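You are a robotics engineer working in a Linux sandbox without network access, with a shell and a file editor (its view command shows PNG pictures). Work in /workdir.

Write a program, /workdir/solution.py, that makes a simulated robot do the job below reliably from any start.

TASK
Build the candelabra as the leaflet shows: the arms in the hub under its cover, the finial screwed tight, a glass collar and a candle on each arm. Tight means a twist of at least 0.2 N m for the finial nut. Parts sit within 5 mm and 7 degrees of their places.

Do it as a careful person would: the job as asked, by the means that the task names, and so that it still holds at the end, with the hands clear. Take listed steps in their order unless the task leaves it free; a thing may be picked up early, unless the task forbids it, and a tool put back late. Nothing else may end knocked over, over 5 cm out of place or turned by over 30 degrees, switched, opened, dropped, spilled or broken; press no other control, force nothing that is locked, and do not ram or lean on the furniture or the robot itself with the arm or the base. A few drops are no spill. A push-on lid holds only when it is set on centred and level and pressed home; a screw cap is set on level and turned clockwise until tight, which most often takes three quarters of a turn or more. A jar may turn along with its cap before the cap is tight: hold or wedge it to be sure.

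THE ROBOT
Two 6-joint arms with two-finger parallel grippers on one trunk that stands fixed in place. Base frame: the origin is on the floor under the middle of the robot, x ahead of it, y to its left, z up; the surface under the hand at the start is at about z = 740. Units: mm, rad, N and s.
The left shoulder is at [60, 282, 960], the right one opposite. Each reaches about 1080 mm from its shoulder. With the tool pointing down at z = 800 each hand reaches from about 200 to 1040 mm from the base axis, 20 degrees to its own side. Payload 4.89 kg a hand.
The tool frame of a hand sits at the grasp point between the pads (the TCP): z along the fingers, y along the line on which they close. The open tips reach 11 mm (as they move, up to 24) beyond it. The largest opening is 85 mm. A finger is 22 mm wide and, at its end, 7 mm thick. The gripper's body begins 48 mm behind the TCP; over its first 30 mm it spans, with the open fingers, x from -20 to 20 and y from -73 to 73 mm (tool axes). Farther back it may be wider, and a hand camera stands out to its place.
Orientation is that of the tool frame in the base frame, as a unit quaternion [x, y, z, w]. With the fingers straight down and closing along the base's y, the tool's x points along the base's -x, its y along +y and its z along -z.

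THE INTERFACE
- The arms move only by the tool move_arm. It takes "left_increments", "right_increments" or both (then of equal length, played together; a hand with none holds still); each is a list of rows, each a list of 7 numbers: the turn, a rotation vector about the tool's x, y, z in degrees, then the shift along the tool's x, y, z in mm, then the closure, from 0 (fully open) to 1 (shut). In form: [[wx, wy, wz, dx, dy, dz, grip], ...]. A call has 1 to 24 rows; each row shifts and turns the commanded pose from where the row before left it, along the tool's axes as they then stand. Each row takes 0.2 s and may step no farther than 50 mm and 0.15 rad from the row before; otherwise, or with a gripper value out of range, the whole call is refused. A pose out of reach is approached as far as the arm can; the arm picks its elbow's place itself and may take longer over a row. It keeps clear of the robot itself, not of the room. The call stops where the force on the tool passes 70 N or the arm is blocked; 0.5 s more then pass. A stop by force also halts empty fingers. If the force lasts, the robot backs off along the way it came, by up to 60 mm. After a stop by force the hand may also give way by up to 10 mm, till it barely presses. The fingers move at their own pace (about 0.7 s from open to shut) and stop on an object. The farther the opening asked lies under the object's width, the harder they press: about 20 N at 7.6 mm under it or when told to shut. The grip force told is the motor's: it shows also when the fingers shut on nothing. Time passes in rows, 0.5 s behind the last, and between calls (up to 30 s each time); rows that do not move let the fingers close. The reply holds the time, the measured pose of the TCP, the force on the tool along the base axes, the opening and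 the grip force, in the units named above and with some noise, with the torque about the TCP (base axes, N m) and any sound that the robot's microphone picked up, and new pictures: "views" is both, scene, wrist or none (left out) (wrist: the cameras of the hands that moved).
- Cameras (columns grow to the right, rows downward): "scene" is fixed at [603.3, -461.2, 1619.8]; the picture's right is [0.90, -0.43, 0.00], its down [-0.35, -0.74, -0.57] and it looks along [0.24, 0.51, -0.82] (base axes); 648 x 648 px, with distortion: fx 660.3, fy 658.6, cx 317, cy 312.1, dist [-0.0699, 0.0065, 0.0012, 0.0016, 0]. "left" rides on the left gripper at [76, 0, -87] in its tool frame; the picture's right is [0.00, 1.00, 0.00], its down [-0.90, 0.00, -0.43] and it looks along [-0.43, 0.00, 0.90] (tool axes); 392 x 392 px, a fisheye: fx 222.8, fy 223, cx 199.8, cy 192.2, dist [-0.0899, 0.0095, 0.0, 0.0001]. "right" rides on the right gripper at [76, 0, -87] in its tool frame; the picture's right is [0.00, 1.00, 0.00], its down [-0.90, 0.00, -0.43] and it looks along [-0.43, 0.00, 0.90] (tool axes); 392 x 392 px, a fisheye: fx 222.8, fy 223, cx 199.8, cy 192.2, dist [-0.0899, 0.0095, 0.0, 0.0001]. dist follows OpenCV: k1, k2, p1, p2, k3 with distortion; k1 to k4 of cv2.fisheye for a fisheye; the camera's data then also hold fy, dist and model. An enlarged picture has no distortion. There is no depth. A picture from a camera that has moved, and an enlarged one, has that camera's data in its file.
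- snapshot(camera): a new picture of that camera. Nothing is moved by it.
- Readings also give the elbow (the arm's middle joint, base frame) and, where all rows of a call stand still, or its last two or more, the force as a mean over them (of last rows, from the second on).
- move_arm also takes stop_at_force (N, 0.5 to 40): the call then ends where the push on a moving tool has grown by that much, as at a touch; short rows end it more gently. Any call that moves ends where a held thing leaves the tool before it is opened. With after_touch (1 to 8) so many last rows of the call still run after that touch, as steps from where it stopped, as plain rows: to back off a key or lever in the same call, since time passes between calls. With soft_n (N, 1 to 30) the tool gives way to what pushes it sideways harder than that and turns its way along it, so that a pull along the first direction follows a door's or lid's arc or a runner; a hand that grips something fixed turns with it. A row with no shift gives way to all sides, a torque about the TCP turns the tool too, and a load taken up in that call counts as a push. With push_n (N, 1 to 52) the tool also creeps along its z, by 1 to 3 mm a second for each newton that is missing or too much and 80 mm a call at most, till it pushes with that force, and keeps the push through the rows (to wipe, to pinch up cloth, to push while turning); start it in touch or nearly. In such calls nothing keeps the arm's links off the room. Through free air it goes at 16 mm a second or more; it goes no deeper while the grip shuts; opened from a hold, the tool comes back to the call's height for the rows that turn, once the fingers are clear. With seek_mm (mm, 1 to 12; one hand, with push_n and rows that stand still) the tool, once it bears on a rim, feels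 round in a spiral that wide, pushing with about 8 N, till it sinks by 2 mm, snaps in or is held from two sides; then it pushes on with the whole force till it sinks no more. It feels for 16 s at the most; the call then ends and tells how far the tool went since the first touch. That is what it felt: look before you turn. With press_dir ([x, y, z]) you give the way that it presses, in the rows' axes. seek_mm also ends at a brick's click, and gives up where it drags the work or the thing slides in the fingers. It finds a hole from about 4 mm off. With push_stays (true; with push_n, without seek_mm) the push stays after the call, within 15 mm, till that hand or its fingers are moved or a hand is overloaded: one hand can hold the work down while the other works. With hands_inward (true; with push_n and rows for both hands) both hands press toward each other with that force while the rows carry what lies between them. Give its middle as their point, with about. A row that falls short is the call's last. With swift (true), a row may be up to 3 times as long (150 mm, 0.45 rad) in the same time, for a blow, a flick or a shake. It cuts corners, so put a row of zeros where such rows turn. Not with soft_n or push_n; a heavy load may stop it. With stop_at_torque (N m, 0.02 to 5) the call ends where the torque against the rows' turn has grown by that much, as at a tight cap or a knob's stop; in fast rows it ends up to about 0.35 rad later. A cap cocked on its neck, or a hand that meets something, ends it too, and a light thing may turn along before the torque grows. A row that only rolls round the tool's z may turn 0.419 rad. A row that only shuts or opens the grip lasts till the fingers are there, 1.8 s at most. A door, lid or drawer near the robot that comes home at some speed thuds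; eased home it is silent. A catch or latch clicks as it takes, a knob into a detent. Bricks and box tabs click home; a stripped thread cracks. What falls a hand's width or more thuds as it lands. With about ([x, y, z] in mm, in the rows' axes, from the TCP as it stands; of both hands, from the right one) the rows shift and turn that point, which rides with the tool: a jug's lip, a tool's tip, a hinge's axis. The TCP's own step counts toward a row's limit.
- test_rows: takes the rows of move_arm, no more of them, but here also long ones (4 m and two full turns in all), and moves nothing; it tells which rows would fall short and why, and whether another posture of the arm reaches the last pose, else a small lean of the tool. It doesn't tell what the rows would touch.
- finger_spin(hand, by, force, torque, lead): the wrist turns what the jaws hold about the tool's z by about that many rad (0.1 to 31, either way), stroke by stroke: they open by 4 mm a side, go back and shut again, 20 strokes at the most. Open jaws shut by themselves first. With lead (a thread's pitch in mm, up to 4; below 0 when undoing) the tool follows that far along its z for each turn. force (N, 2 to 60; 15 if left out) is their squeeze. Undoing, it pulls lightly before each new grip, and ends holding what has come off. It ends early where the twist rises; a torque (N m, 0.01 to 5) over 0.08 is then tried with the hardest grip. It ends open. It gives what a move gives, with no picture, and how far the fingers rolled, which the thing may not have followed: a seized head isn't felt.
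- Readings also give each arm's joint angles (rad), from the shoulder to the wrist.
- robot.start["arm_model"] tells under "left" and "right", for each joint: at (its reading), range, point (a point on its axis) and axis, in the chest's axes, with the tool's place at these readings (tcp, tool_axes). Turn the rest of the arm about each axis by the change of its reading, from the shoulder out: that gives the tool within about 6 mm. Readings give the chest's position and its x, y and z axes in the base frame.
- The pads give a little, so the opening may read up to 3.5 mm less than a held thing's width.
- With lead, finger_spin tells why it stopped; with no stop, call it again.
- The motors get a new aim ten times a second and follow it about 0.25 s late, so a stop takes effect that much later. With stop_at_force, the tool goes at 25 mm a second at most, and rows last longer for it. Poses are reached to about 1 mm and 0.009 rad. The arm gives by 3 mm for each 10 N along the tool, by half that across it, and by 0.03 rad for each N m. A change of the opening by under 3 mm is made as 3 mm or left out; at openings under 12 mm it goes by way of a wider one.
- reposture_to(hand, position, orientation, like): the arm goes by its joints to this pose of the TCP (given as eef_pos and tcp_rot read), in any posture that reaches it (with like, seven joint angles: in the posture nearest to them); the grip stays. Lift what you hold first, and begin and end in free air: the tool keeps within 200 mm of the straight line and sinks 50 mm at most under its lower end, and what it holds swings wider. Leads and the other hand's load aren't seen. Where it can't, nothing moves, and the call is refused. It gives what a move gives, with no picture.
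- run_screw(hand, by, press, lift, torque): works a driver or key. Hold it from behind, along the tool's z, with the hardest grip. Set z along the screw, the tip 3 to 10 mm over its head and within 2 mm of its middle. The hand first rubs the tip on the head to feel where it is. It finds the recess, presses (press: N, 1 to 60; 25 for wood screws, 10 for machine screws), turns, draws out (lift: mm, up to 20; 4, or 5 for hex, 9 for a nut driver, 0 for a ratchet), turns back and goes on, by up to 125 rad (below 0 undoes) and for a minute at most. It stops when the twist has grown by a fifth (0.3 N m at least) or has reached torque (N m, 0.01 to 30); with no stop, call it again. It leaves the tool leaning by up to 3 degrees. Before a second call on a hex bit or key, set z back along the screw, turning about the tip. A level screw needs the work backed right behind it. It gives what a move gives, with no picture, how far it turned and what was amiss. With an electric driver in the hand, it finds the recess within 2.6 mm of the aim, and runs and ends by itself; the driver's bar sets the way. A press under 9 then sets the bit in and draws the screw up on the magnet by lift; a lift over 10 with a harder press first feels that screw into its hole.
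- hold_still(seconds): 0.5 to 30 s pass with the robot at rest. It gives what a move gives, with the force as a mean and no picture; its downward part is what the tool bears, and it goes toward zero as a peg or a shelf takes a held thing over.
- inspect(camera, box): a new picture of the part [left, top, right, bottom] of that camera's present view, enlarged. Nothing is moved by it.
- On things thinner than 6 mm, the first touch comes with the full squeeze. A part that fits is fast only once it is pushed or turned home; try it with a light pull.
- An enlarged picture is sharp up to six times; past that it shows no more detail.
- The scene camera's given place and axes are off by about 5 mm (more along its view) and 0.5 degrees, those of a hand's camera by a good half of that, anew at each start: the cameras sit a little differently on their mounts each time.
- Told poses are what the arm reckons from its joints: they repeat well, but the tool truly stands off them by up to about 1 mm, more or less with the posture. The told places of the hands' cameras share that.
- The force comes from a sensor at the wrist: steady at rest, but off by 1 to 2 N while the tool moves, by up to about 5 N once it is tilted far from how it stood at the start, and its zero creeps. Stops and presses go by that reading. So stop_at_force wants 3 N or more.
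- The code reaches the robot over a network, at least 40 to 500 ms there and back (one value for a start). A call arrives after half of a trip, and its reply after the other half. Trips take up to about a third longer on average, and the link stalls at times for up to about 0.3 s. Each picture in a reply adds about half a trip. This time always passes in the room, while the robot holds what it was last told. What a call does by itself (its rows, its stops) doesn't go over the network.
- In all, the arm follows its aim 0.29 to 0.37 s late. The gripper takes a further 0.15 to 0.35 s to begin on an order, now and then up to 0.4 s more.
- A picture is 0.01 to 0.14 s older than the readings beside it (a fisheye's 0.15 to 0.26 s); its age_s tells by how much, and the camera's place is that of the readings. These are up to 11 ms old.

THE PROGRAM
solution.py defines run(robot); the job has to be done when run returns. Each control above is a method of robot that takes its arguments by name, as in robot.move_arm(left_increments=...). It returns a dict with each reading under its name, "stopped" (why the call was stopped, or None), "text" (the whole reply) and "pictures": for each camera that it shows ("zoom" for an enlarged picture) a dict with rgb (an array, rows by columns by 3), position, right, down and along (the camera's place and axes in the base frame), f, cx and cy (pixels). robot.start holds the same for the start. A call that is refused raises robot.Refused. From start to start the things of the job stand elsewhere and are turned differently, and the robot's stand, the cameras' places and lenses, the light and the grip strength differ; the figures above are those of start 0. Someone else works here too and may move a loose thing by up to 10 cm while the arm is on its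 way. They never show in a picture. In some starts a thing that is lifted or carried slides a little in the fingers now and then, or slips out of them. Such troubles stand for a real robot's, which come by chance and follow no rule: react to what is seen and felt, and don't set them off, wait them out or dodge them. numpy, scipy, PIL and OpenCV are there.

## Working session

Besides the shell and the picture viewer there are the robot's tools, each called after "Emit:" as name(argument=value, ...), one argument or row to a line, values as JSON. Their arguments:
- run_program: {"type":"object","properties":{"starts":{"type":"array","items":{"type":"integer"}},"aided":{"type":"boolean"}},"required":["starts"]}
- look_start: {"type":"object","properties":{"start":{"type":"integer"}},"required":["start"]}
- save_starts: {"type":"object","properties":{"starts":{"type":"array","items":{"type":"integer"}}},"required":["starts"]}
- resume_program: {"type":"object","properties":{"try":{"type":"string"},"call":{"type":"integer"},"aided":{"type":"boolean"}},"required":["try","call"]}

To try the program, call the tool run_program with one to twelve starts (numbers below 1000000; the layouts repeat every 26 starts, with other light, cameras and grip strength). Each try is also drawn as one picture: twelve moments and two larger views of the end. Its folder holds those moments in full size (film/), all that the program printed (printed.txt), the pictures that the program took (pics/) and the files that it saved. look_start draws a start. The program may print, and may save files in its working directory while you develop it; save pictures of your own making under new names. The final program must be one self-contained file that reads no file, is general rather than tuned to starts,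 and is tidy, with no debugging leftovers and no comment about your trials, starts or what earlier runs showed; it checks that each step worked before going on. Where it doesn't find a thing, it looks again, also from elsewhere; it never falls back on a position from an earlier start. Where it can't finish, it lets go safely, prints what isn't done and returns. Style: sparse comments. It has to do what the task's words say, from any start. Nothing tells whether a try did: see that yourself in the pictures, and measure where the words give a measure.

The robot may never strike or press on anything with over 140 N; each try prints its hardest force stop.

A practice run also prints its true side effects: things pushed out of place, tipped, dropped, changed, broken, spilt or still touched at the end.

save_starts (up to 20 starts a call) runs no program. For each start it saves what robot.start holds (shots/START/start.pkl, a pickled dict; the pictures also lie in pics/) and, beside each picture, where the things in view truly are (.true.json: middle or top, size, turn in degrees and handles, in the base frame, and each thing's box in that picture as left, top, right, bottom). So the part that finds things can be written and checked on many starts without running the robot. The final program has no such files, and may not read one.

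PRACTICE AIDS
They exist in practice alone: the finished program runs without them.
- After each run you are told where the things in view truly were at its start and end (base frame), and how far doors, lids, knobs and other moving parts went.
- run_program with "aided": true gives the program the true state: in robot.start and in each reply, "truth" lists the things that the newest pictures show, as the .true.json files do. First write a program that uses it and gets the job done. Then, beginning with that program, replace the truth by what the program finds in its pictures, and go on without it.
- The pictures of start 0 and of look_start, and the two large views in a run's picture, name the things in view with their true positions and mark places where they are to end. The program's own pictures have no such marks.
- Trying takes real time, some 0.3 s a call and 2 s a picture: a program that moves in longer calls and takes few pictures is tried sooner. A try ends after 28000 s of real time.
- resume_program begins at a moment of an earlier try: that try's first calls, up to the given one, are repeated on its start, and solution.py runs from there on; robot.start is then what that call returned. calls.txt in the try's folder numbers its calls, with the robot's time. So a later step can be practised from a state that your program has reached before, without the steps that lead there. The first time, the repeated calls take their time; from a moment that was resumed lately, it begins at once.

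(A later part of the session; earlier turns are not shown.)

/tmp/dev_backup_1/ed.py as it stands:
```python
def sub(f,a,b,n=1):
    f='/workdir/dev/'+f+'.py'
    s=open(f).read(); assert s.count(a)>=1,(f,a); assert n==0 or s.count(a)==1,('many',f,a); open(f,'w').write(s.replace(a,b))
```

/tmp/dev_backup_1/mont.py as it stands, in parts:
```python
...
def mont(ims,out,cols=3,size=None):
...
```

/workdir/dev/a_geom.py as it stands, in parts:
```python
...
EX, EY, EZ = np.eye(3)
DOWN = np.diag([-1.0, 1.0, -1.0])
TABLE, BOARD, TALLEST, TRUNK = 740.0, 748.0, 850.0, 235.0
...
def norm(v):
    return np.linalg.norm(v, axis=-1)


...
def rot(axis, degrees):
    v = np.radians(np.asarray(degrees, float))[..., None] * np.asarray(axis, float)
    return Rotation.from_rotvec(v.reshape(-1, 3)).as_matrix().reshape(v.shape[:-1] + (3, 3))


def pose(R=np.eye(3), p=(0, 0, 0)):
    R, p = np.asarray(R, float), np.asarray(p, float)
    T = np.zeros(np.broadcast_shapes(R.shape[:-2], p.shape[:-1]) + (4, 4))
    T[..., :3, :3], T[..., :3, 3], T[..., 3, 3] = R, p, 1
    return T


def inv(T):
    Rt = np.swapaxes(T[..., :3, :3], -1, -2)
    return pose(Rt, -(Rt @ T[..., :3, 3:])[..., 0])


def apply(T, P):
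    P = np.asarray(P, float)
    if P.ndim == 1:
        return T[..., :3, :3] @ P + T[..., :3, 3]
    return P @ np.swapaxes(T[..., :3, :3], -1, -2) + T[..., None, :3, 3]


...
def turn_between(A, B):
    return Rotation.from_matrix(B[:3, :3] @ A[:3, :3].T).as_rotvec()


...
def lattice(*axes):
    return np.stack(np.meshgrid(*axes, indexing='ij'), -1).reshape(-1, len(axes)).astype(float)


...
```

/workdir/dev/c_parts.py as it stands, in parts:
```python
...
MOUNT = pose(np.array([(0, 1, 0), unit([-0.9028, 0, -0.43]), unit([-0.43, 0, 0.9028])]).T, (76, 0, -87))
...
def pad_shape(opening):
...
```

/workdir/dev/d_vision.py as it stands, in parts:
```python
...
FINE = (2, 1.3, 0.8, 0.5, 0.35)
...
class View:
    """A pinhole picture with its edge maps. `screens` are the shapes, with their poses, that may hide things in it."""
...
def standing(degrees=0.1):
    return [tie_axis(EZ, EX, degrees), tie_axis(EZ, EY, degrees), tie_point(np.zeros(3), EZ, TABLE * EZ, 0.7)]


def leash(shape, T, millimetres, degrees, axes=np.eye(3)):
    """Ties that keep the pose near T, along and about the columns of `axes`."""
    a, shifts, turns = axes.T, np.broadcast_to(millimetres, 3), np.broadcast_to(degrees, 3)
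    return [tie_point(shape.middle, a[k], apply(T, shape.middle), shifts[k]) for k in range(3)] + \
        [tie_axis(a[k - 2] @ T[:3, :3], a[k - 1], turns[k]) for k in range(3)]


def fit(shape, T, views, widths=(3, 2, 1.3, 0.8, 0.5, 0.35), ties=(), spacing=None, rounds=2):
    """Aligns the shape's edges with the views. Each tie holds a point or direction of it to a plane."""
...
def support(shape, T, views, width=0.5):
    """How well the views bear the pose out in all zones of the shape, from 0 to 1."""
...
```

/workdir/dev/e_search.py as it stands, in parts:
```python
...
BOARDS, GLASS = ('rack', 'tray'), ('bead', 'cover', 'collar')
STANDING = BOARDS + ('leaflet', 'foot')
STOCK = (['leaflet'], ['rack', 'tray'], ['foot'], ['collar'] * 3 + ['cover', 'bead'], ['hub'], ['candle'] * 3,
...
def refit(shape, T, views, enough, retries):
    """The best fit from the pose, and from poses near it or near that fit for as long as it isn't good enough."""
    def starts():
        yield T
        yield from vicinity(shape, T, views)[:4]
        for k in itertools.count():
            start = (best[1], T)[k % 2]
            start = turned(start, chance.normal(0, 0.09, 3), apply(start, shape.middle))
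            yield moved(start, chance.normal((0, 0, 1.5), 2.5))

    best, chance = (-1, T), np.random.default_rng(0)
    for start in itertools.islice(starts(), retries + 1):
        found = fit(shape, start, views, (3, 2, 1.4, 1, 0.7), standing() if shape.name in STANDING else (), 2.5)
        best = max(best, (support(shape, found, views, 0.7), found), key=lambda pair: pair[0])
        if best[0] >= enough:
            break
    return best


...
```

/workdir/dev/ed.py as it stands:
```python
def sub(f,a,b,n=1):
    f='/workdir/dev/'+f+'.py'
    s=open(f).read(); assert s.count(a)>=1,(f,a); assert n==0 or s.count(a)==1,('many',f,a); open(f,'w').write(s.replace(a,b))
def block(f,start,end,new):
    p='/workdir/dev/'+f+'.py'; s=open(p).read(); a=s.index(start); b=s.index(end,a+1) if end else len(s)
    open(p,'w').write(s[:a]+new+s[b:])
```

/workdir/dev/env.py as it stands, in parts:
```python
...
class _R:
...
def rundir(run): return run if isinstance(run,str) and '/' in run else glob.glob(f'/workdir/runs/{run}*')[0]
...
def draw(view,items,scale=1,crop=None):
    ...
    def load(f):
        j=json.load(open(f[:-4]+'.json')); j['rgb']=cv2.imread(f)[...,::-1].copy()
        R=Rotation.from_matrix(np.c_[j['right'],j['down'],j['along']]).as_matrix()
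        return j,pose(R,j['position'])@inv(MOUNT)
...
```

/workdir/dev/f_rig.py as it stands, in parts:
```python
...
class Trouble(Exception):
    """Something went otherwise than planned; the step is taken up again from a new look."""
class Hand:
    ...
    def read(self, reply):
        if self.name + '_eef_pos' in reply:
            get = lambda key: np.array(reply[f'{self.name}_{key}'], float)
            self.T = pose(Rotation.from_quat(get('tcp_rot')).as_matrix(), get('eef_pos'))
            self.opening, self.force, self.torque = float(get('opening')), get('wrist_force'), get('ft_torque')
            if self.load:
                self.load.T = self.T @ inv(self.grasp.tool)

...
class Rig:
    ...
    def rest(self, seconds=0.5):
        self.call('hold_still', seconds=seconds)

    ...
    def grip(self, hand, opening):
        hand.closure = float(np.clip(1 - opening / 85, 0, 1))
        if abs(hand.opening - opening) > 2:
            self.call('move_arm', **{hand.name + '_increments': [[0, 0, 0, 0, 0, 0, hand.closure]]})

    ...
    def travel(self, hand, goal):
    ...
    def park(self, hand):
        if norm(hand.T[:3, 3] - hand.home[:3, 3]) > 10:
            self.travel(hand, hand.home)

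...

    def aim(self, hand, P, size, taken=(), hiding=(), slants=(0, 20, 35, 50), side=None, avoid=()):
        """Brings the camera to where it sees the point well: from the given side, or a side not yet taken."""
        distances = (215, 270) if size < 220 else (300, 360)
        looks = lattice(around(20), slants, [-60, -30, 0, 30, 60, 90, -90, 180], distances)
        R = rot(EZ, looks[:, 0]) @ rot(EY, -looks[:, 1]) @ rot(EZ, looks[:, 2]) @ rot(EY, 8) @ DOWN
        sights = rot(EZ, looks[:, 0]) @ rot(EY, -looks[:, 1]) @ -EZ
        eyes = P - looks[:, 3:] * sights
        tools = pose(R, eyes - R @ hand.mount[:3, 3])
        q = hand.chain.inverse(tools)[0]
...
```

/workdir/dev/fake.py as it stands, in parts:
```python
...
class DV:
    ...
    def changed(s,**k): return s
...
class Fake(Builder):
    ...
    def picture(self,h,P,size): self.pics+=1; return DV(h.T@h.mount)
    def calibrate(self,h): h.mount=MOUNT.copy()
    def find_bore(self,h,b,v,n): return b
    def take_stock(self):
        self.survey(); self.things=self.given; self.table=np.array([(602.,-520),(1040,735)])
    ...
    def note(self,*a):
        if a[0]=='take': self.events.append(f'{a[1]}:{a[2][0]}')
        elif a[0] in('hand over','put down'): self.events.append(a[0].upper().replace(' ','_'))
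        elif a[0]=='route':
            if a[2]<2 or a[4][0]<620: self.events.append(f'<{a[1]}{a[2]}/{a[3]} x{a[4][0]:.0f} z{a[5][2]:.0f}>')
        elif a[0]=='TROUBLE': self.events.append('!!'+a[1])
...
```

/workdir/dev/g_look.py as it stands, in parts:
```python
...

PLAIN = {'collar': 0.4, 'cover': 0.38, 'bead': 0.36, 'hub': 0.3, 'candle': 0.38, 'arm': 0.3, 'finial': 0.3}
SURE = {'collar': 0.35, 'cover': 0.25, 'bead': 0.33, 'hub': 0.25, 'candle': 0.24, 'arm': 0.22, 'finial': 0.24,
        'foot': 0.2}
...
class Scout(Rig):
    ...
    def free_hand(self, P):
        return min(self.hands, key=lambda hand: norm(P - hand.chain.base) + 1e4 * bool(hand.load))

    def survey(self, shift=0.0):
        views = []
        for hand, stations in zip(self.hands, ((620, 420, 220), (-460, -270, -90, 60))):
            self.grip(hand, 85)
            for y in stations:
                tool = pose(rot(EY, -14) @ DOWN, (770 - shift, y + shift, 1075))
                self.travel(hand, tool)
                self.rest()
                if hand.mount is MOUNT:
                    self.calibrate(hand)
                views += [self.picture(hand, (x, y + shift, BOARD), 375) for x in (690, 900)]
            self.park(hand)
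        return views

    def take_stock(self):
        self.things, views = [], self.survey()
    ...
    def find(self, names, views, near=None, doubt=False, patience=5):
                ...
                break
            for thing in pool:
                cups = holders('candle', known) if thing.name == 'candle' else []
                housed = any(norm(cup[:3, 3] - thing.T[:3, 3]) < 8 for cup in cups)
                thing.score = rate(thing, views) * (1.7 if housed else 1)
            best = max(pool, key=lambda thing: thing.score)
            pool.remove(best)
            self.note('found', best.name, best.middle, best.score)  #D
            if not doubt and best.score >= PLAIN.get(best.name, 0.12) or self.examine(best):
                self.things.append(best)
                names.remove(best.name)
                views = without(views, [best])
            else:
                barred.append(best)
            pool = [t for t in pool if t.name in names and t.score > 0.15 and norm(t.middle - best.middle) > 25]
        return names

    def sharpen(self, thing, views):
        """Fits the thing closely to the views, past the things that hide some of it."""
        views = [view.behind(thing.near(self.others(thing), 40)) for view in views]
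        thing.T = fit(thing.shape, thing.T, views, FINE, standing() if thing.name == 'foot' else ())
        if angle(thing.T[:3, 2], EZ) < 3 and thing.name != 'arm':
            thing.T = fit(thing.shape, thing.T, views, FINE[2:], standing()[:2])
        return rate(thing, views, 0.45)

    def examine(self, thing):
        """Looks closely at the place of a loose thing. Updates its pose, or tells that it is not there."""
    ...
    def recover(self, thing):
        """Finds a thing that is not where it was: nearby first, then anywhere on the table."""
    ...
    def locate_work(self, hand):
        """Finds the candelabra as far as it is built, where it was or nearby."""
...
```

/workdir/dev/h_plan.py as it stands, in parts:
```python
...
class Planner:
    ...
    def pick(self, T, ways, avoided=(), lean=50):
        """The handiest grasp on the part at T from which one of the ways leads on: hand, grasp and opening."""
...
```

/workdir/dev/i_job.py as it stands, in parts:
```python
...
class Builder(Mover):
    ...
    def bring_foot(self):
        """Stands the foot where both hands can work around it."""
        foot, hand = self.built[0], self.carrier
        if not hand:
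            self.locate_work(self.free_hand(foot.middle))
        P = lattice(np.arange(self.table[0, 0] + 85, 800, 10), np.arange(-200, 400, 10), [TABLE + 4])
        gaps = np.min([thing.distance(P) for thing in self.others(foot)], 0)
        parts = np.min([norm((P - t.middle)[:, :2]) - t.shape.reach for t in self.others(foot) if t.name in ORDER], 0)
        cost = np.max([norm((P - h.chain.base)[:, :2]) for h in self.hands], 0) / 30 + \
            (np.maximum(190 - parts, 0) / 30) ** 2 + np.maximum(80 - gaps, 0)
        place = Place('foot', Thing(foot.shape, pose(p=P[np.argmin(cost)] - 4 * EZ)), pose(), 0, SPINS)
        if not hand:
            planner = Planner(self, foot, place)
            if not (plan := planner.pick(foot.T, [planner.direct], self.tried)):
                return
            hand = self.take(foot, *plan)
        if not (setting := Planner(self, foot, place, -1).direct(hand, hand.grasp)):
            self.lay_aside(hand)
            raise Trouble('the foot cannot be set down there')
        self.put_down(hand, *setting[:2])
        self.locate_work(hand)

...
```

View /workdir/m1.png

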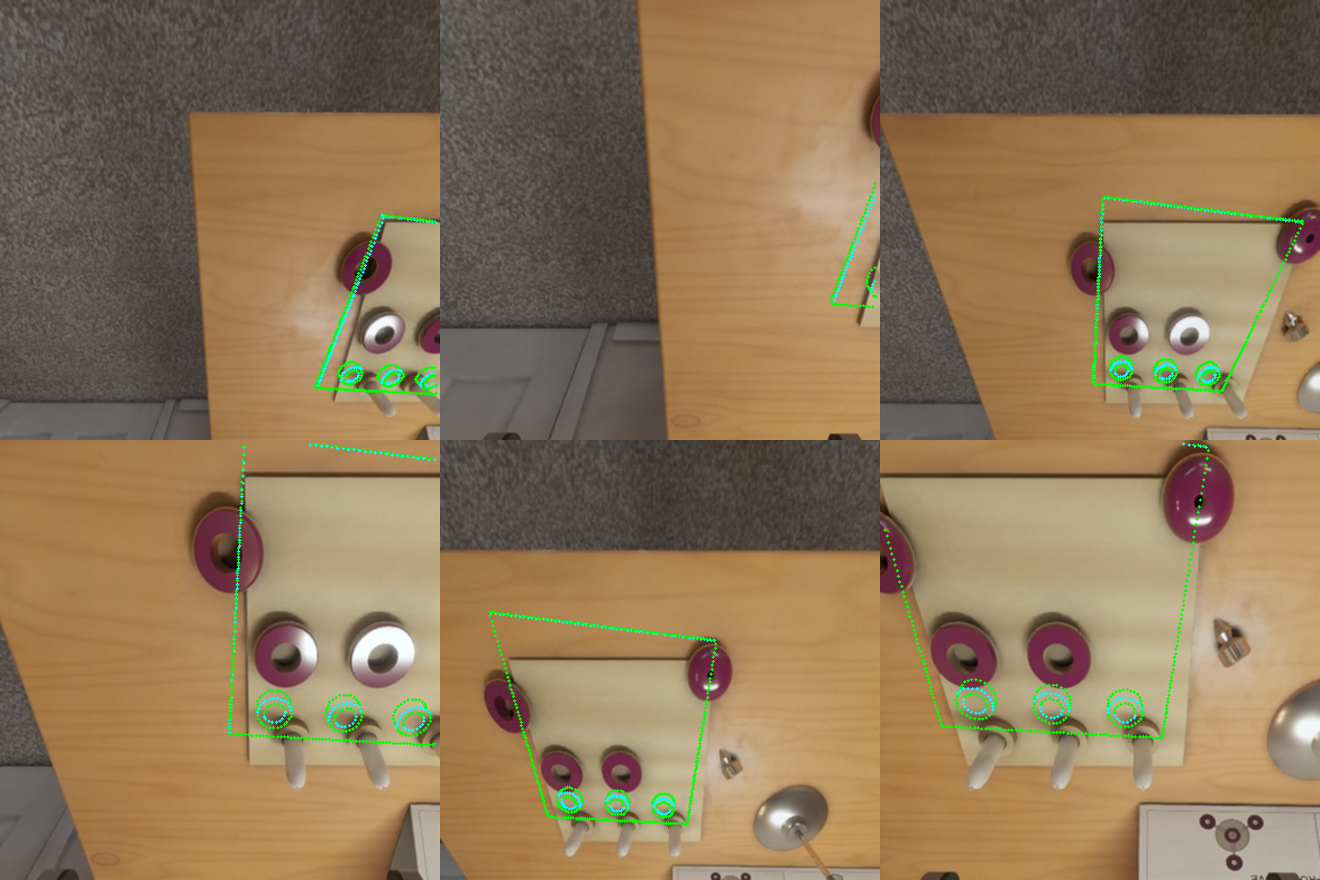

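```bash
cd /workdir && cat > /tmp/a.py <<'E'
exec(open('/workdir/dev/env.py').read())
def pads_views(run,hand):
    fs=sorted(glob.glob(rundir(run)+'/pics/*_zoom.png'))[:18]; fs=fs[:2] if hand==0 else fs[8:10]; V=[]
    for f in fs:
        j=json.load(open(f[:-4]+'.json')); j['rgb']=cv2.imread(f)[...,::-1].copy(); V.append(View(j,MOUNT))
    return V
pads=pad_shape(85.1); ims=[]
for h in (0,1):
    V=pads_views('029_start13',h)
    fits=[fit(pads,pose(p=s*MOUNT[:3,2]),V,(3,*FINE,.25,.25),rounds=3) for s in (0,6,-6)]
    for T in fits:
        D=inv(MOUNT)@inv(T)@MOUNT; print(h,round(support(pads,T,V,.3),2),D[:3,3],np.degrees(turn_between(pose(),D)))
    T=max(fits,key=lambda T:support(pads,T,V,.3)); ims+=[draw(v,[(pads,T)]) for v in V]
mont(ims,'/workdir/m1.png',2,600)
import re
for d in sorted(glob.glob('/workdir/runs/02[5-9]_start*')):
    out=[]
    for h in (0,1):
        V=pads_views(d,h); fits=[fit(pads,pose(p=s*MOUNT[:3,2]),V,(3,*FINE,.25,.25),rounds=3) for s in (0,6,-6)]
        T=max(fits,key=lambda T:support(pads,T,V,.3)); D=inv(MOUNT)@inv(T)@MOUNT
        out.append(f'{support(pads,T,V,.3):.2f} {np.round(D[:3,3],1)} {np.round(np.degrees(turn_between(pose(),D)),1)}')
    print(d[-7:],' | '.join(out))
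E
python3 /tmp/a.py
```

```text
0 0.54 [ 2.06 -1.89 -5.75] [-0.07  0.02 -0.11]
0 0.54 [ 2.06 -1.89 -5.75] [-0.07  0.02 -0.11]
0 0.54 [ 2.06 -1.89 -5.75] [-0.07  0.02 -0.11]
1 0.1 [-17.46  -7.66  -0.24] [-1.27 11.52  6.45]
1 0.22 [-13.23 -12.68  -8.8 ] [-6.35  5.71 -2.25]
1 0.13 [-46.68 -15.69  30.11] [-14.07  22.5   -9.65]
start10 0.58 [-3.4  0.1  3. ] [-0.4 -0.5 -0.4] | 0.55 [-1.  -0.8 -2.3] [-0.4  0.3  0.1]
start11 0.55 [-0.7 -1.2 -8.8] [-0.3 -0.3  0.3] | 0.55 [ 1.3 -0.9 -4. ] [-0.2  0.3 -0.2]
start12 0.58 [-1.8  0.9 -0.3] [-0.2 -0.   0.1] | 0.52 [ 0.5 -1.8 -5.8] [-0.6 -0.2  0.1]
start26 0.56 [ 0.6  2.2 -3.9] [-0.2  0.2  0. ] | 0.54 [-0.3 -0.1 -4.1] [-0.1 -0.1 -0. ]
_start6 0.56 [ 0.9  1.7 -1.5] [-0.3  0.1 -0.4] | 0.59 [-0.3  0.5  1.1] [-0.6  0.3  0. ]
_start7 0.53 [ 0.6  0.7 -4.9] [-0.3 -0.4 -0.3] | 0.54 [-0.5 -2.3 -8.3] [-0.2  0.   0.3]
_start8 0.55 [-2.8 -3.4  0.3] [ 0.  -0.2  0.2] | 0.55 [ 0.2  3.3 -0.2] [-0.2  0.2 -0.1]
_start9 0.55 [ 1.3 -0.4 -5.5] [-0.2  0.3  0.4] | 0.58 [-0.1 -0.8  1.3] [-0.1  0.1 -0.2]
start27 0.58 [-0.6 -3.7 -5.3] [-0.5  0.2  0.1] | 0.56 [-2.2  1.2 -2. ] [-0.4 -0.2  0.1]
start29 0.56 [ 3.1 -0.6 -5.3] [-0.5  0.1 -0.3] | 0.56 [ 2.7  1.7 -1.6] [-0.3 -0.1 -0.1]
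_start7 0.53 [ 0.6  0.8 -4.9] [-0.3 -0.4 -0.3] | 0.54 [-0.5 -2.3 -8.3] [-0.2  0.   0.3]
_start9 0.56 [ 1.3 -0.4 -5.5] [-0.2  0.3  0.4] | 0.58 [-0.1 -0.8  1.3] [-0.1  0.1 -0.2]
start28 0.55 [ 0.5 -1.  -2.3] [-0.1  0.2 -0.5] | 0.59 [ 0.6 -2.   3.1] [0.2 0.2 0. ]
start30 0.56 [ 2.5  2.1 -5.9] [-0.1  0.  -0.2] | 0.57 [ 0.7 -0.6 -1.6] [-0.4  0.3 -0.1]
start31 0.55 [ 1.7  0.5 -5.1] [-0.1  0.2  0.3] | 0.57 [-1.5  3.   0.5] [-0.1 -0.  -0.3]
start32 0.54 [2.2 1.4 5.8] [-0.3 -0.2 -0.2] | 0.58 [-0.4 -0.9 -1.7] [-0.2  0.2 -0.2]
start34 0.58 [-2.6 -1.4 -0.9] [-0.2  0.1  0.3] | 0.55 [-0.5  0.7 -5.1] [-0.  -0.2  0.2]
start36 0.53 [-0.1  0.8 -4.6] [-0.1  0.1  0.3] | 0.53 [-1.8 -2.  -4.6] [-0.1 -0.4  0.1]
start37 0.58 [-2.6  1.3  0.5] [-0.   0.1 -0.3] | 0.56 [ 1.5 -3.  -5. ] [-0.1  0.3 -0.1]
start38 0.58 [-0.7  2.2 -0.8] [-0.3 -0.2 -0.1] | 0.58 [ 2.6 -0.2  1.2] [-0.5 -0.4 -0.2]
_start7 0.53 [ 0.6  0.7 -4.9] [-0.3 -0.4 -0.3] | 0.54 [-0.5 -2.3 -8.3] [-0.2  0.   0.3]
_start9 0.56 [ 1.3 -0.4 -5.5] [-0.2  0.3  0.4] | 0.58 [-0.1 -0.8  1.3] [-0.1  0.1 -0.2]
start32 0.54 [2.2 1.4 5.9] [-0.3 -0.2 -0.2] | 0.57 [-0.4 -0.9 -1.7] [-0.2  0.2 -0.2]
start33 0.60 [ 3.7 -4.  -3.7] [-0.3  0.2 -0. ] | 0.57 [-3.5 -0.3 -4. ] [-0.2  0.1  0.1]
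start35 0.53 [-1.7  0.3 -3.1] [-0.4  0.3  0.2] | 0.55 [ 2.1  2.4 -0.3] [-0.   0.2 -0.1]
start38 0.58 [-0.7  2.2 -0.8] [-0.3 -0.2 -0.1] | 0.58 [ 2.6 -0.2  1.2] [-0.5 -0.4 -0.2]
start52 0.58 [-0.8  0.3  0.4] [-0.1  0.1  0.1] | 0.55 [ 1.1 -3.  -6.5] [-0.1 -0.  -0.1]
start53 0.61 [ 1.1 -0.3  5.1] [0.1 0.2 0.2] | 0.57 [1.5 1.1 1.8] [-0.4  0.1 -0.1]
start54 0.63 [ 2.3 -1.3  4.5] [-0.1  0.3 -0. ] | 0.54 [ 1.1  0.5 -3.3] [-0.4  0.1 -0.3]
start57 0.62 [-1.2  0.4  4.8] [-0.4  0.1  0.1] | 0.58 [-0.7 -1.3 -1.7] [-0.5 -0.   0.1]
start60 0.56 [ 0.9  1.6 -3.9] [ 0.   0.1 -0. ] | 0.56 [ 2.6  1.2 -1.9] [-0.2 -0.2  0.2]
start62 0.61 [ 2.3 -0.2  0.9] [-0.3  0.3  0.1] | 0.55 [-1.2 -2.3 -1.6] [-0.2 -0.1  0.2]
start13 0.54 [ 2.1 -1.9 -5.8] [-0.1  0.  -0.1] | 0.22 [-13.2 -12.7  -8.8] [-6.4  5.7 -2.3]
start14 0.57 [ 0.7 -1.4 -0.1] [-0.3 -0.3 -0.2] | 0.57 [-1.9 -2.  -0.9] [-0.3  0.1  0. ]
start15 0.58 [ 0.3 -2.6 -1.4] [-0.2  0.   0. ] | 0.57 [ 1.7 -0.8  0.6] [ 0.  -0.1  0.1]
start16 0.55 [-1.9  0.3 -1.9] [-0.3 -0.  -0.2] | 0.54 [ 0.5 -0.9 -4.2] [-0.  -0.2 -0.2]
start17 0.57 [ 1.7 -1.3 -3.9] [-0.   0.   0.1] | 0.55 [ 0.1  2.2 -2.1] [-0.3 -0.1 -0.2]
start18 0.59 [-1.5 -3.9 -2.2] [ 0.   0.2 -0.1] | 0.60 [ 0.5 -1.9  0. ] [-0.   0.1 -0.1]
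start19 0.58 [-2.7 -2.8  1. ] [-0.3  0.1 -0.1] | 0.58 [-1.5 -0.2  0.3] [-0.3  0.   0.2]
start20 0.56 [-0.7 -2.9 -4.7] [-0.2 -0.  -0.2] | 0.54 [ 0.6  0.6 -9.5] [ 0.   0.2 -0.3]
start21 0.57 [ 1.3  1.4 -0.8] [-0.1  0.1 -0.2] | 0.55 [ 1.2  2.  -7.9] [-0.1  0.1  0.2]
start22 0.59 [-0.9  0.8  0.2] [ 0.3  0.1 -0.1] | 0.55 [ 1.9  0.5 -2.9] [-0.2  0.   0.2]
start23 0.59 [ 0.9 -0.1  2.6] [-0.3 -0.   0.2] | 0.58 [0.8 1.7 2.2] [-0.3 -0.  -0. ]
start24 0.61 [-1.3  0.8  2.4] [-0.3 -0.  -0. ] | 0.49 [ 1.5  1.  -6.6] [-0.1  0.1  0.1]
```

View /workdir/m1.png

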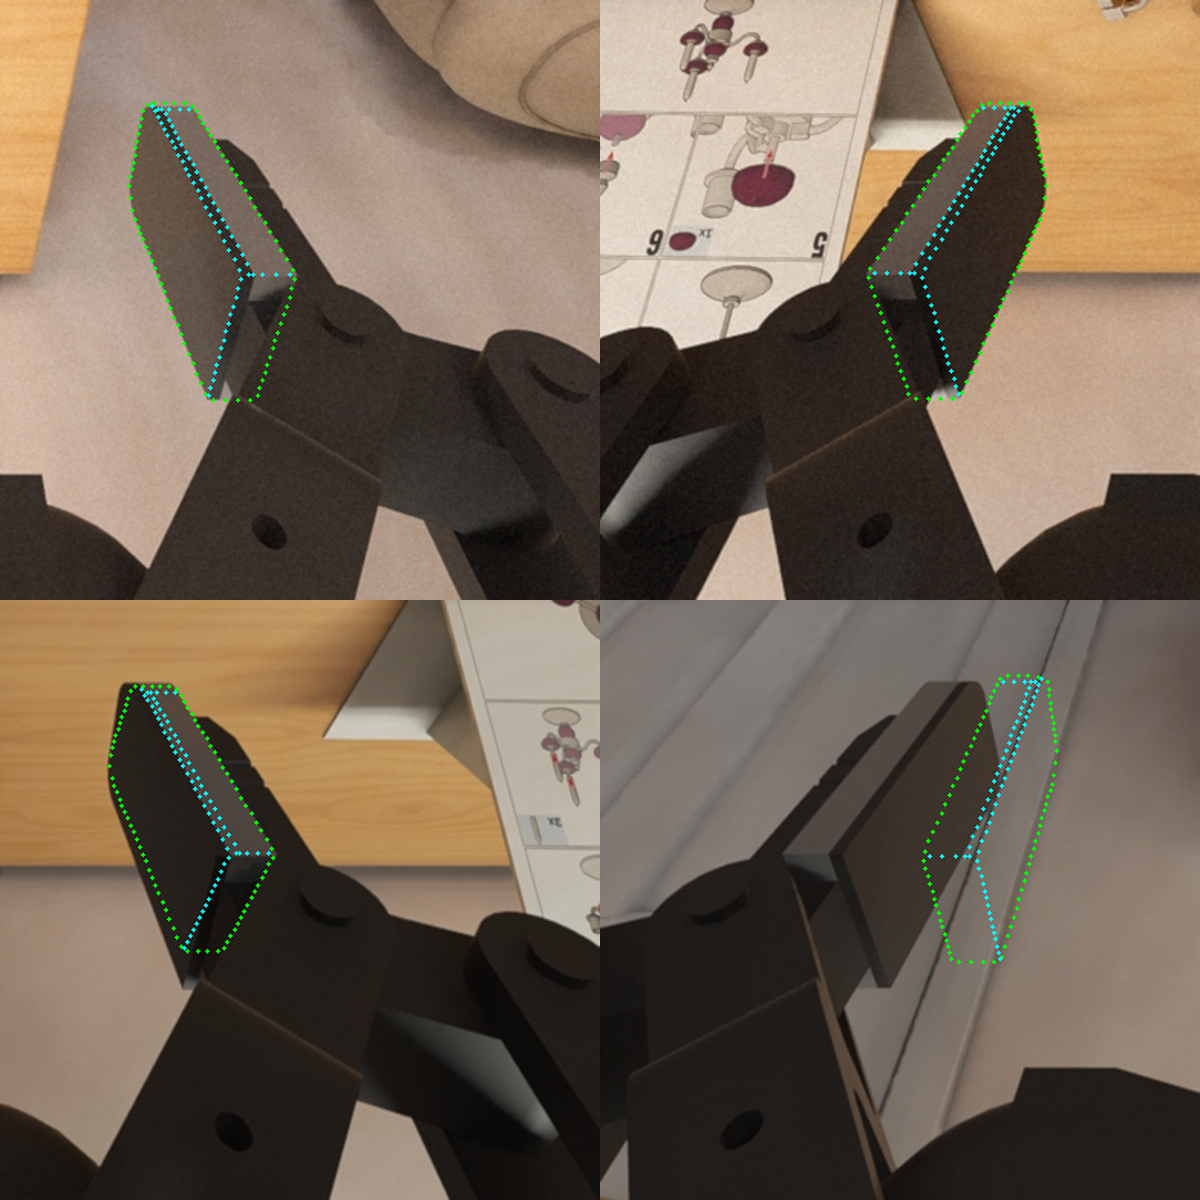

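```bash
cd /workdir && cat > /tmp/a.py <<'E'
exec(open('/workdir/dev/env.py').read())
def pads_views(run,hand):
    fs=sorted(glob.glob(rundir(run)+'/pics/*_zoom.png'))[:18]; fs=fs[:2] if hand==0 else fs[8:10]; V=[]
    for f in fs:
        j=json.load(open(f[:-4]+'.json')); j['rgb']=cv2.imread(f)[...,::-1].copy(); V.append(View(j,MOUNT))
    return V
pads=pad_shape(85.1)
for d in ['029_start13','029_start24','029_start20','028_start33','028_start54','025_start11']:
    for h in (0,1):
        V=pads_views(d,h); t0=time.time()
        starts=pose(p=lattice((0,3,-3),(0,3,-3),(0,6,-6))@MOUNT[:3,:3].T)
        rough=[fit(pads,T,V,(2,1.3,.8,.5),leash(pads,pose(),50,0.05),2.5) for T in starts]
        sc=[support(pads,T,V,.5) for T in rough]
        T=fit(pads,rough[np.argmax(sc)],V,(.8,.5,.35,.35,.25,.25),rounds=3); D=inv(MOUNT)@inv(T)@MOUNT
        print(d,h,f'{time.time()-t0:.1f}s',np.sum(np.array(sc)>.85*max(sc)),f'{support(pads,T,V,.3):.2f} {np.round(D[:3,3],1)} {np.round(np.degrees(turn_between(pose(),D)),1)}')
E
python3 /tmp/a.py
```

```text
029_start13 0 0.6s 11 0.54 [ 2.1 -1.9 -5.8] [-0.1  0.  -0.1]
029_start13 1 0.5s 4 0.26 [ 2.4  1.  -5.7] [-0.4  1.3 -0.8]
029_start24 0 0.6s 13 0.61 [-1.3  0.8  2.4] [-0.3 -0.  -0. ]
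029_start24 1 0.6s 13 0.49 [ 1.5  1.  -6.6] [-0.1  0.1  0.1]
029_start20 0 0.6s 12 0.56 [-0.7 -2.9 -4.7] [-0.2 -0.  -0.2]
029_start20 1 0.6s 10 0.54 [ 0.6  0.6 -9.5] [ 0.   0.2 -0.3]
028_start33 0 0.6s 7 0.60 [ 3.7 -4.  -3.7] [-0.3  0.2 -0. ]
028_start33 1 0.6s 11 0.57 [-3.5 -0.3 -4. ] [-0.2  0.1  0.1]
028_start54 0 0.6s 10 0.63 [ 2.3 -1.3  4.5] [-0.1  0.3 -0. ]
028_start54 1 0.5s 16 0.54 [ 1.1  0.5 -3.3] [-0.4  0.1 -0.3]
025_start11 0 0.6s 8 0.55 [-0.7 -1.2 -8.8] [-0.3 -0.3  0.3]
025_start11 1 0.5s 14 0.55 [ 1.3 -0.9 -4. ] [-0.2  0.3 -0.2]
```

```bash
cd /workdir && cat > /tmp/a.py <<'E'
exec(open('/workdir/dev/env.py').read())
def pads_views(run,hand):
    fs=sorted(glob.glob(rundir(run)+'/pics/*_zoom.png'))[:18]; fs=fs[:2] if hand==0 else fs[8:10]; V=[]
    for f in fs:
        j=json.load(open(f[:-4]+'.json')); j['rgb']=cv2.imread(f)[...,::-1].copy(); V.append(View(j,MOUNT))
    return V
pads=pad_shape(85.1)
for d in ['029_start13','029_start24','029_start20','028_start33']:
    for h in (0,1):
        V=pads_views(d,h); t0=time.time()
        across=np.arange(-9,10,3)
        starts=pose(p=lattice(across,across,(-12,-4,4,12))@MOUNT[:3,:3].T)
        rough=[fit(pads,T,V,(2,1.3,.8,.5),leash(pads,pose(),50,0.05),2.5) for T in starts]
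        sc=[support(pads,T,V,.5) for T in rough]
        T=fit(pads,rough[np.argmax(sc)],V,(.8,.5,.35,.35,.25,.25),rounds=3); D=inv(MOUNT)@inv(T)@MOUNT
        print(d,h,f'{time.time()-t0:.1f}s',np.sum(np.array(sc)>.85*max(sc)),f'{support(pads,T,V,.3):.2f} {np.round(D[:3,3],1)} {np.round(np.degrees(turn_between(pose(),D)),1)}')
E
python3 /tmp/a.py
```

```text
029_start13 0 3.9s 23 0.54 [ 2.1 -1.9 -5.8] [-0.1  0.  -0.1]
029_start13 1 3.9s 15 0.56 [7.6 2.7 0.4] [-0.1  0.  -0.1]
029_start24 0 3.8s 15 0.61 [-1.3  0.8  2.4] [-0.3 -0.  -0. ]
029_start24 1 3.8s 21 0.49 [ 1.5  1.  -6.6] [-0.1  0.1  0.1]
029_start20 0 3.8s 23 0.56 [-0.7 -2.9 -4.7] [-0.2 -0.  -0.2]
029_start20 1 3.8s 18 0.54 [ 0.6  0.6 -9.5] [ 0.   0.2 -0.3]
028_start33 0 3.8s 19 0.60 [ 3.7 -4.  -3.7] [-0.3  0.2 -0. ]
028_start33 1 3.8s 21 0.57 [-3.5 -0.3 -4. ] [-0.2  0.1  0.1]
```

```bash
cd /workdir && python3 - <<'E'
import sys; sys.path.insert(0,'/workdir/dev')
from ed import *
block('f_rig','    def calibrate(self','    def aim(','''    def calibrate(self, hand, tool):
        """Finds how the camera sits on the hand from the look of its open pads, with the tool there. Tells whether it did."""
        self.travel(hand, tool)
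        self.rest()
        pads, across = pad_shape(hand.opening), np.arange(-9, 10, 3)
        views = [self.picture(hand, apply(hand.T, (0, y, -8)), 60).changed(camera=MOUNT, screens=[]) for y in (45, -45)]
        starts = pose(p=lattice(across, across, (-12, -4, 4, 12)) @ MOUNT[:3, :3].T)
        rough = [fit(pads, start, views, FINE[:4], leash(pads, pose(), 50, 0.05), 2.5) for start in starts]
        T = fit(pads, max(rough, key=lambda T: support(pads, T, views)), views, (*FINE[2:], 0.35, 0.25, 0.25), rounds=3)
        self.note('calibrated', hand.name, support(pads, T, views, 0.3), T[:3, 3], np.degrees(turn_between(pose(), T)))  #D
        if support(pads, T, views, 0.3) > 0.4 and norm(turn_between(pose(), T)) < np.radians(1.8):
            hand.mount = inv(T) @ MOUNT
        return hand.mount is not MOUNT

'''.replace("Finds how the camera sits on the hand from the look of its open pads, with the tool there. Tells whether it did.","Finds how the camera sits on the hand from the look of its open pads, and tells whether it could."))
block('g_look','    def survey(self','    def take_stock(','''    def survey(self, shift=0.0):
        views = []
        for hand, ys in zip(self.hands, ((620, 420, 220), (-460, -270, -90, 60))):
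            stations = pose(rot(EY, -14) @ DOWN, lattice([770 - shift], np.add(ys, shift), [1075]))
            self.grip(hand, 85)
            if hand.mount is MOUNT and not any(self.calibrate(hand, tool) for tool in stations):
                raise Trouble(f'the {hand.name} camera does not see its fingers')
            for tool in stations:
                self.travel(hand, tool)
                self.rest()
                views += [self.picture(hand, (x, tool[1, 3], BOARD), 375) for x in (690, 900)]
            self.park(hand)
        return views

''')
sub('g_look',"            if not doubt and best.score >= PLAIN.get(best.name, 0.12) or self.examine(best):",
"            if not doubt and best.score >= PLAIN.get(best.name, 0.12) or best.name in SURE and self.examine(best):")
sub('g_look',"'finial': 0.3}\nSURE","'finial': 0.3,\n         'foot': 0.25}\nSURE")
sub('g_look',"        thing.T = fit(thing.shape, thing.T, views, FINE, standing() if thing.name == 'foot' else ())","        thing.T = fit(thing.shape, thing.T, views, FINE)")
sub('e_search',"STANDING = BOARDS + ('leaflet', 'foot')","FIXTURES = BOARDS + ('leaflet',)")
sub('e_search',"shape.name in STANDING","shape.name in FIXTURES")
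sub('g_look',"name in STANDING else","name in FIXTURES else")
sub('i_job',"""        if not hand:
            self.locate_work(self.free_hand(foot.middle))
        P = lattice""","""        if not hand and (foot.lost or not self.examine(foot)):
            foot = self.built[0] = self.recover(foot)
        P = lattice""")
sub('i_job',"""            if not (plan := planner.pick(foot.T, [planner.direct], self.tried)):
                return
""","""            if not (plan := planner.pick(foot.T, [planner.direct], self.tried)):
                foot.T = pose(p=[*foot.T[:2, 3], TABLE])
                return
""")
E
grep -n "STANDING" dev/*.py | grep -v old; awk 'length>120 && !/#D$/ {print FILENAME":"FNR": "$0}' dev/[a-i]_*.py; grep -n "def bring_foot" -A26 dev/i_job.py; grep -n "calibrate\|examine\|locate_work" dev/fake.py dev/env.py
```

```text
158:    def bring_foot(self):
159-        """Stands the foot where both hands can work around it."""
160-        foot, hand = self.built[0], self.carrier
161-        if not hand and (foot.lost or not self.examine(foot)):
162-            foot = self.built[0] = self.recover(foot)
163-        P = lattice(np.arange(self.table[0, 0] + 85, 800, 10), np.arange(-200, 400, 10), [TABLE + 4])
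164-        gaps = np.min([thing.distance(P) for thing in self.others(foot)], 0)
165-        parts = np.min([norm((P - t.middle)[:, :2]) - t.shape.reach for t in self.others(foot) if t.name in ORDER], 0)
166-        cost = np.max([norm((P - h.chain.base)[:, :2]) for h in self.hands], 0) / 30 + \
167-            (np.maximum(190 - parts, 0) / 30) ** 2 + np.maximum(80 - gaps, 0)
168-        place = Place('foot', Thing(foot.shape, pose(p=P[np.argmin(cost)] - 4 * EZ)), pose(), 0, SPINS)
169-        if not hand:
170-            planner = Planner(self, foot, place)
171-            if not (plan := planner.pick(foot.T, [planner.direct], self.tried)):
172-                foot.T = pose(p=[*foot.T[:2, 3], TABLE])
173-                return
174-            hand = self.take(foot, *plan)
175-        if not (setting := Planner(self, foot, place, -1).direct(hand, hand.grasp)):
176-            self.lay_aside(hand)
177-            raise Trouble('the foot cannot be set down there')
178-        self.put_down(hand, *setting[:2])
179-        self.locate_work(hand)
180-
181-    def places(self, name):
182-        """The free places for such a part, the farthest from the hand that is likely to bring it first."""
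183-        if name in STACK:
184-            return [Place(name, self.built[0], pose(p=STACK[name] * EZ), ROD_TOP - STACK[name], SPINS)]
dev/fake.py:34:    def calibrate(self,h): h.mount=MOUNT.copy()
dev/env.py:48:def replay_examine(run,counts,name):
dev/env.py:53:    return b,thing,V,b.examine(thing)
dev/env.py:66:        b.calibrate(hand); V+=[b.picture(hand,np.array([800,0,740.]),375) for _ in part[2:]]
```

```bash
cd /workdir; wc -l dev/*.py; sed -n 1,80p dev/fake.py; cat dev/fakeall.sh
```

```text
   170 dev/a_geom.py
   195 dev/b_shapes.py
    49 dev/base.py
    10 dev/build.py
   227 dev/c_parts.py
   194 dev/d_vision.py
    21 dev/digest.py
   271 dev/e_search.py
     6 dev/ed.py
    68 dev/env.py
    13 dev/exp1.py
    23 dev/exp2.py
    41 dev/exp3.py
    24 dev/exp4.py
    23 dev/exp5.py
    18 dev/exp6.py
    17 dev/exp7.py
    18 dev/exp8.py
    16 dev/exp9.py
   262 dev/f_rig.py
    62 dev/fake.py
   258 dev/g_look.py
   188 dev/h_plan.py
   436 dev/i_job.py
    15 dev/load.py
    12 dev/mont.py
    10 dev/off.py
    40 dev/old_parts.py
    22 dev/rect.py
    27 dev/reexamine.py
    19 dev/tools.py
    96 dev/z_debug.py
  2851 total
"""kinematic dry run of the whole program on saved survey poses: python3 dev/fake.py layouts [jitter-seed]"""
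exec(open('/workdir/dev/env.py').read())
class DV:
    def __init__(s,c): s.camera=c; s.eye=c[:3,3]
    def behind(s,t): list(t); return s
    def changed(s,**k): return s
fit=lambda shape,T,*a,**k: T
support=lambda *a,**k: 0.6
def rate(t,*a): t.score=0.6; return 0.6
without=lambda v,*a,**k: v
candidates=lambda shape,views,known,table,low,high,seeds=(),*a,**k: [Thing(shape,seeds[0])]
class Fake(Builder):
    def call(self,control,**a):
        self.count+=1; self.last={'left_grip_force':0,'right_grip_force':0,'stopped':None}
        if control=='move_arm':
            for h in self.hands:
                for r in a.get(h.name+'_increments',()):
                    assert norm(np.array(r[3:6]))<=50 and np.radians(norm(np.array(r[:3])))<=0.15,r
                    T=h.T@pose(Rotation.from_rotvec(np.radians(r[:3])).as_matrix(),r[3:6]); self.clock+=0.2
                    if 'stop_at_force' in a and h.load and self.floor is not None and (T@inv(h.grasp.tool))[2,3]<self.floor: return dict(stopped='force')
                    h.T=T
                    h.opening=max(85*(1-r[6]),self.width if r[6]>.99 else 0) if not(r[6]>.99 and h.load) else h.grasp.width
                    if h.load: h.load.T=h.T@inv(h.grasp.tool)
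                    if h.chain.inverse(h.T)[1]<-0.05: self.events.append('UNREACH')
        self.clock+=0.7
        return {'stopped':'torque' if control=='finger_spin' and a['by']<20 else None,'fingers rolled':min(a.get('by',0)-(5 if a.get('by',0)<20 else 0),16)}
    floor=None; width=0
    def close_on(self,h,t,g): self.width=g.width; super().close_on(h,t,g)
    def lower(self,h,place,spin):
        self.floor=place.point[2]+THREAD*(place.name=='finial')-0.5
        try: return super().lower(h,place,spin)
        finally: self.floor=None
    def picture(self,h,P,size): self.pics+=1; return DV(h.T@h.mount)
    def calibrate(self,h): h.mount=MOUNT.copy()
    def find_bore(self,h,b,v,n): return b
    def take_stock(self):
        self.survey(); self.things=self.given; self.table=np.array([(602.,-520),(1040,735)])
    def check_load(self,h,v): return RNG.random()>0.2
    def note(self,*a):
        if a[0]=='take': self.events.append(f'{a[1]}:{a[2][0]}')
        elif a[0] in('hand over','put down'): self.events.append(a[0].upper().replace(' ','_'))
        elif a[0]=='route':
            if a[2]<2 or a[4][0]<620: self.events.append(f'<{a[1]}{a[2]}/{a[3]} x{a[4][0]:.0f} z{a[5][2]:.0f}>')
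        elif a[0]=='TROUBLE': self.events.append('!!'+a[1])
    def checkpoint(self,*a,**k): pass
    def compare(self,t): pass
    def halt(self,t):
        self.troubles=getattr(self,'troubles',0)+1
        if self.troubles>3: raise SystemExit
def dry(n,change=None):
    r=_R(); r.start=pickle.load(open(f'/workdir/shots/{n}/start.pkl','rb')); b=Fake(r); b.events=[]; b.pics=0
    b.given=[Thing(b.kit[k[0]],k[1]) for k in pickle.load(open(f'/workdir/dev/known/known{n}.pkl','rb'))]
    if change: change(b)
    t0=time.time()
    try: b.build(); b.clear_off(); res='ok'
    except SystemExit: res='HALT'
    except Trouble as e: res='GAVE UP'
    print(n,res,len(b.built),f'{time.time()-t0:.0f}s calls {b.count} pics {b.pics} sim {b.clock:.0f}',' '.join(b.events),flush=True)
    return b
RNG=np.random.default_rng(0)
if __name__=='__main__' and sys.argv[1:]:
    for n in map(int,sys.argv[1].split(',')): dry(n)
cd /workdir; python3 dev/fake.py 0,1,2,3,4,5,6 > /tmp/f1.txt 2>&1 &  python3 dev/fake.py 7,8,9,10,11,12 > /tmp/f2.txt 2>&1; wait
cat /tmp/f1.txt /tmp/f2.txt | grep -v "^Trying" | sed 's/foot:. PUT_DOWN//; s/HAND_OVER/H/g; s/calls.*sim//; s/\(bead\|hub\|arm\|cover\|finial\|collar\|candle\)://g' | cut -c1-200 | tail -20
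```

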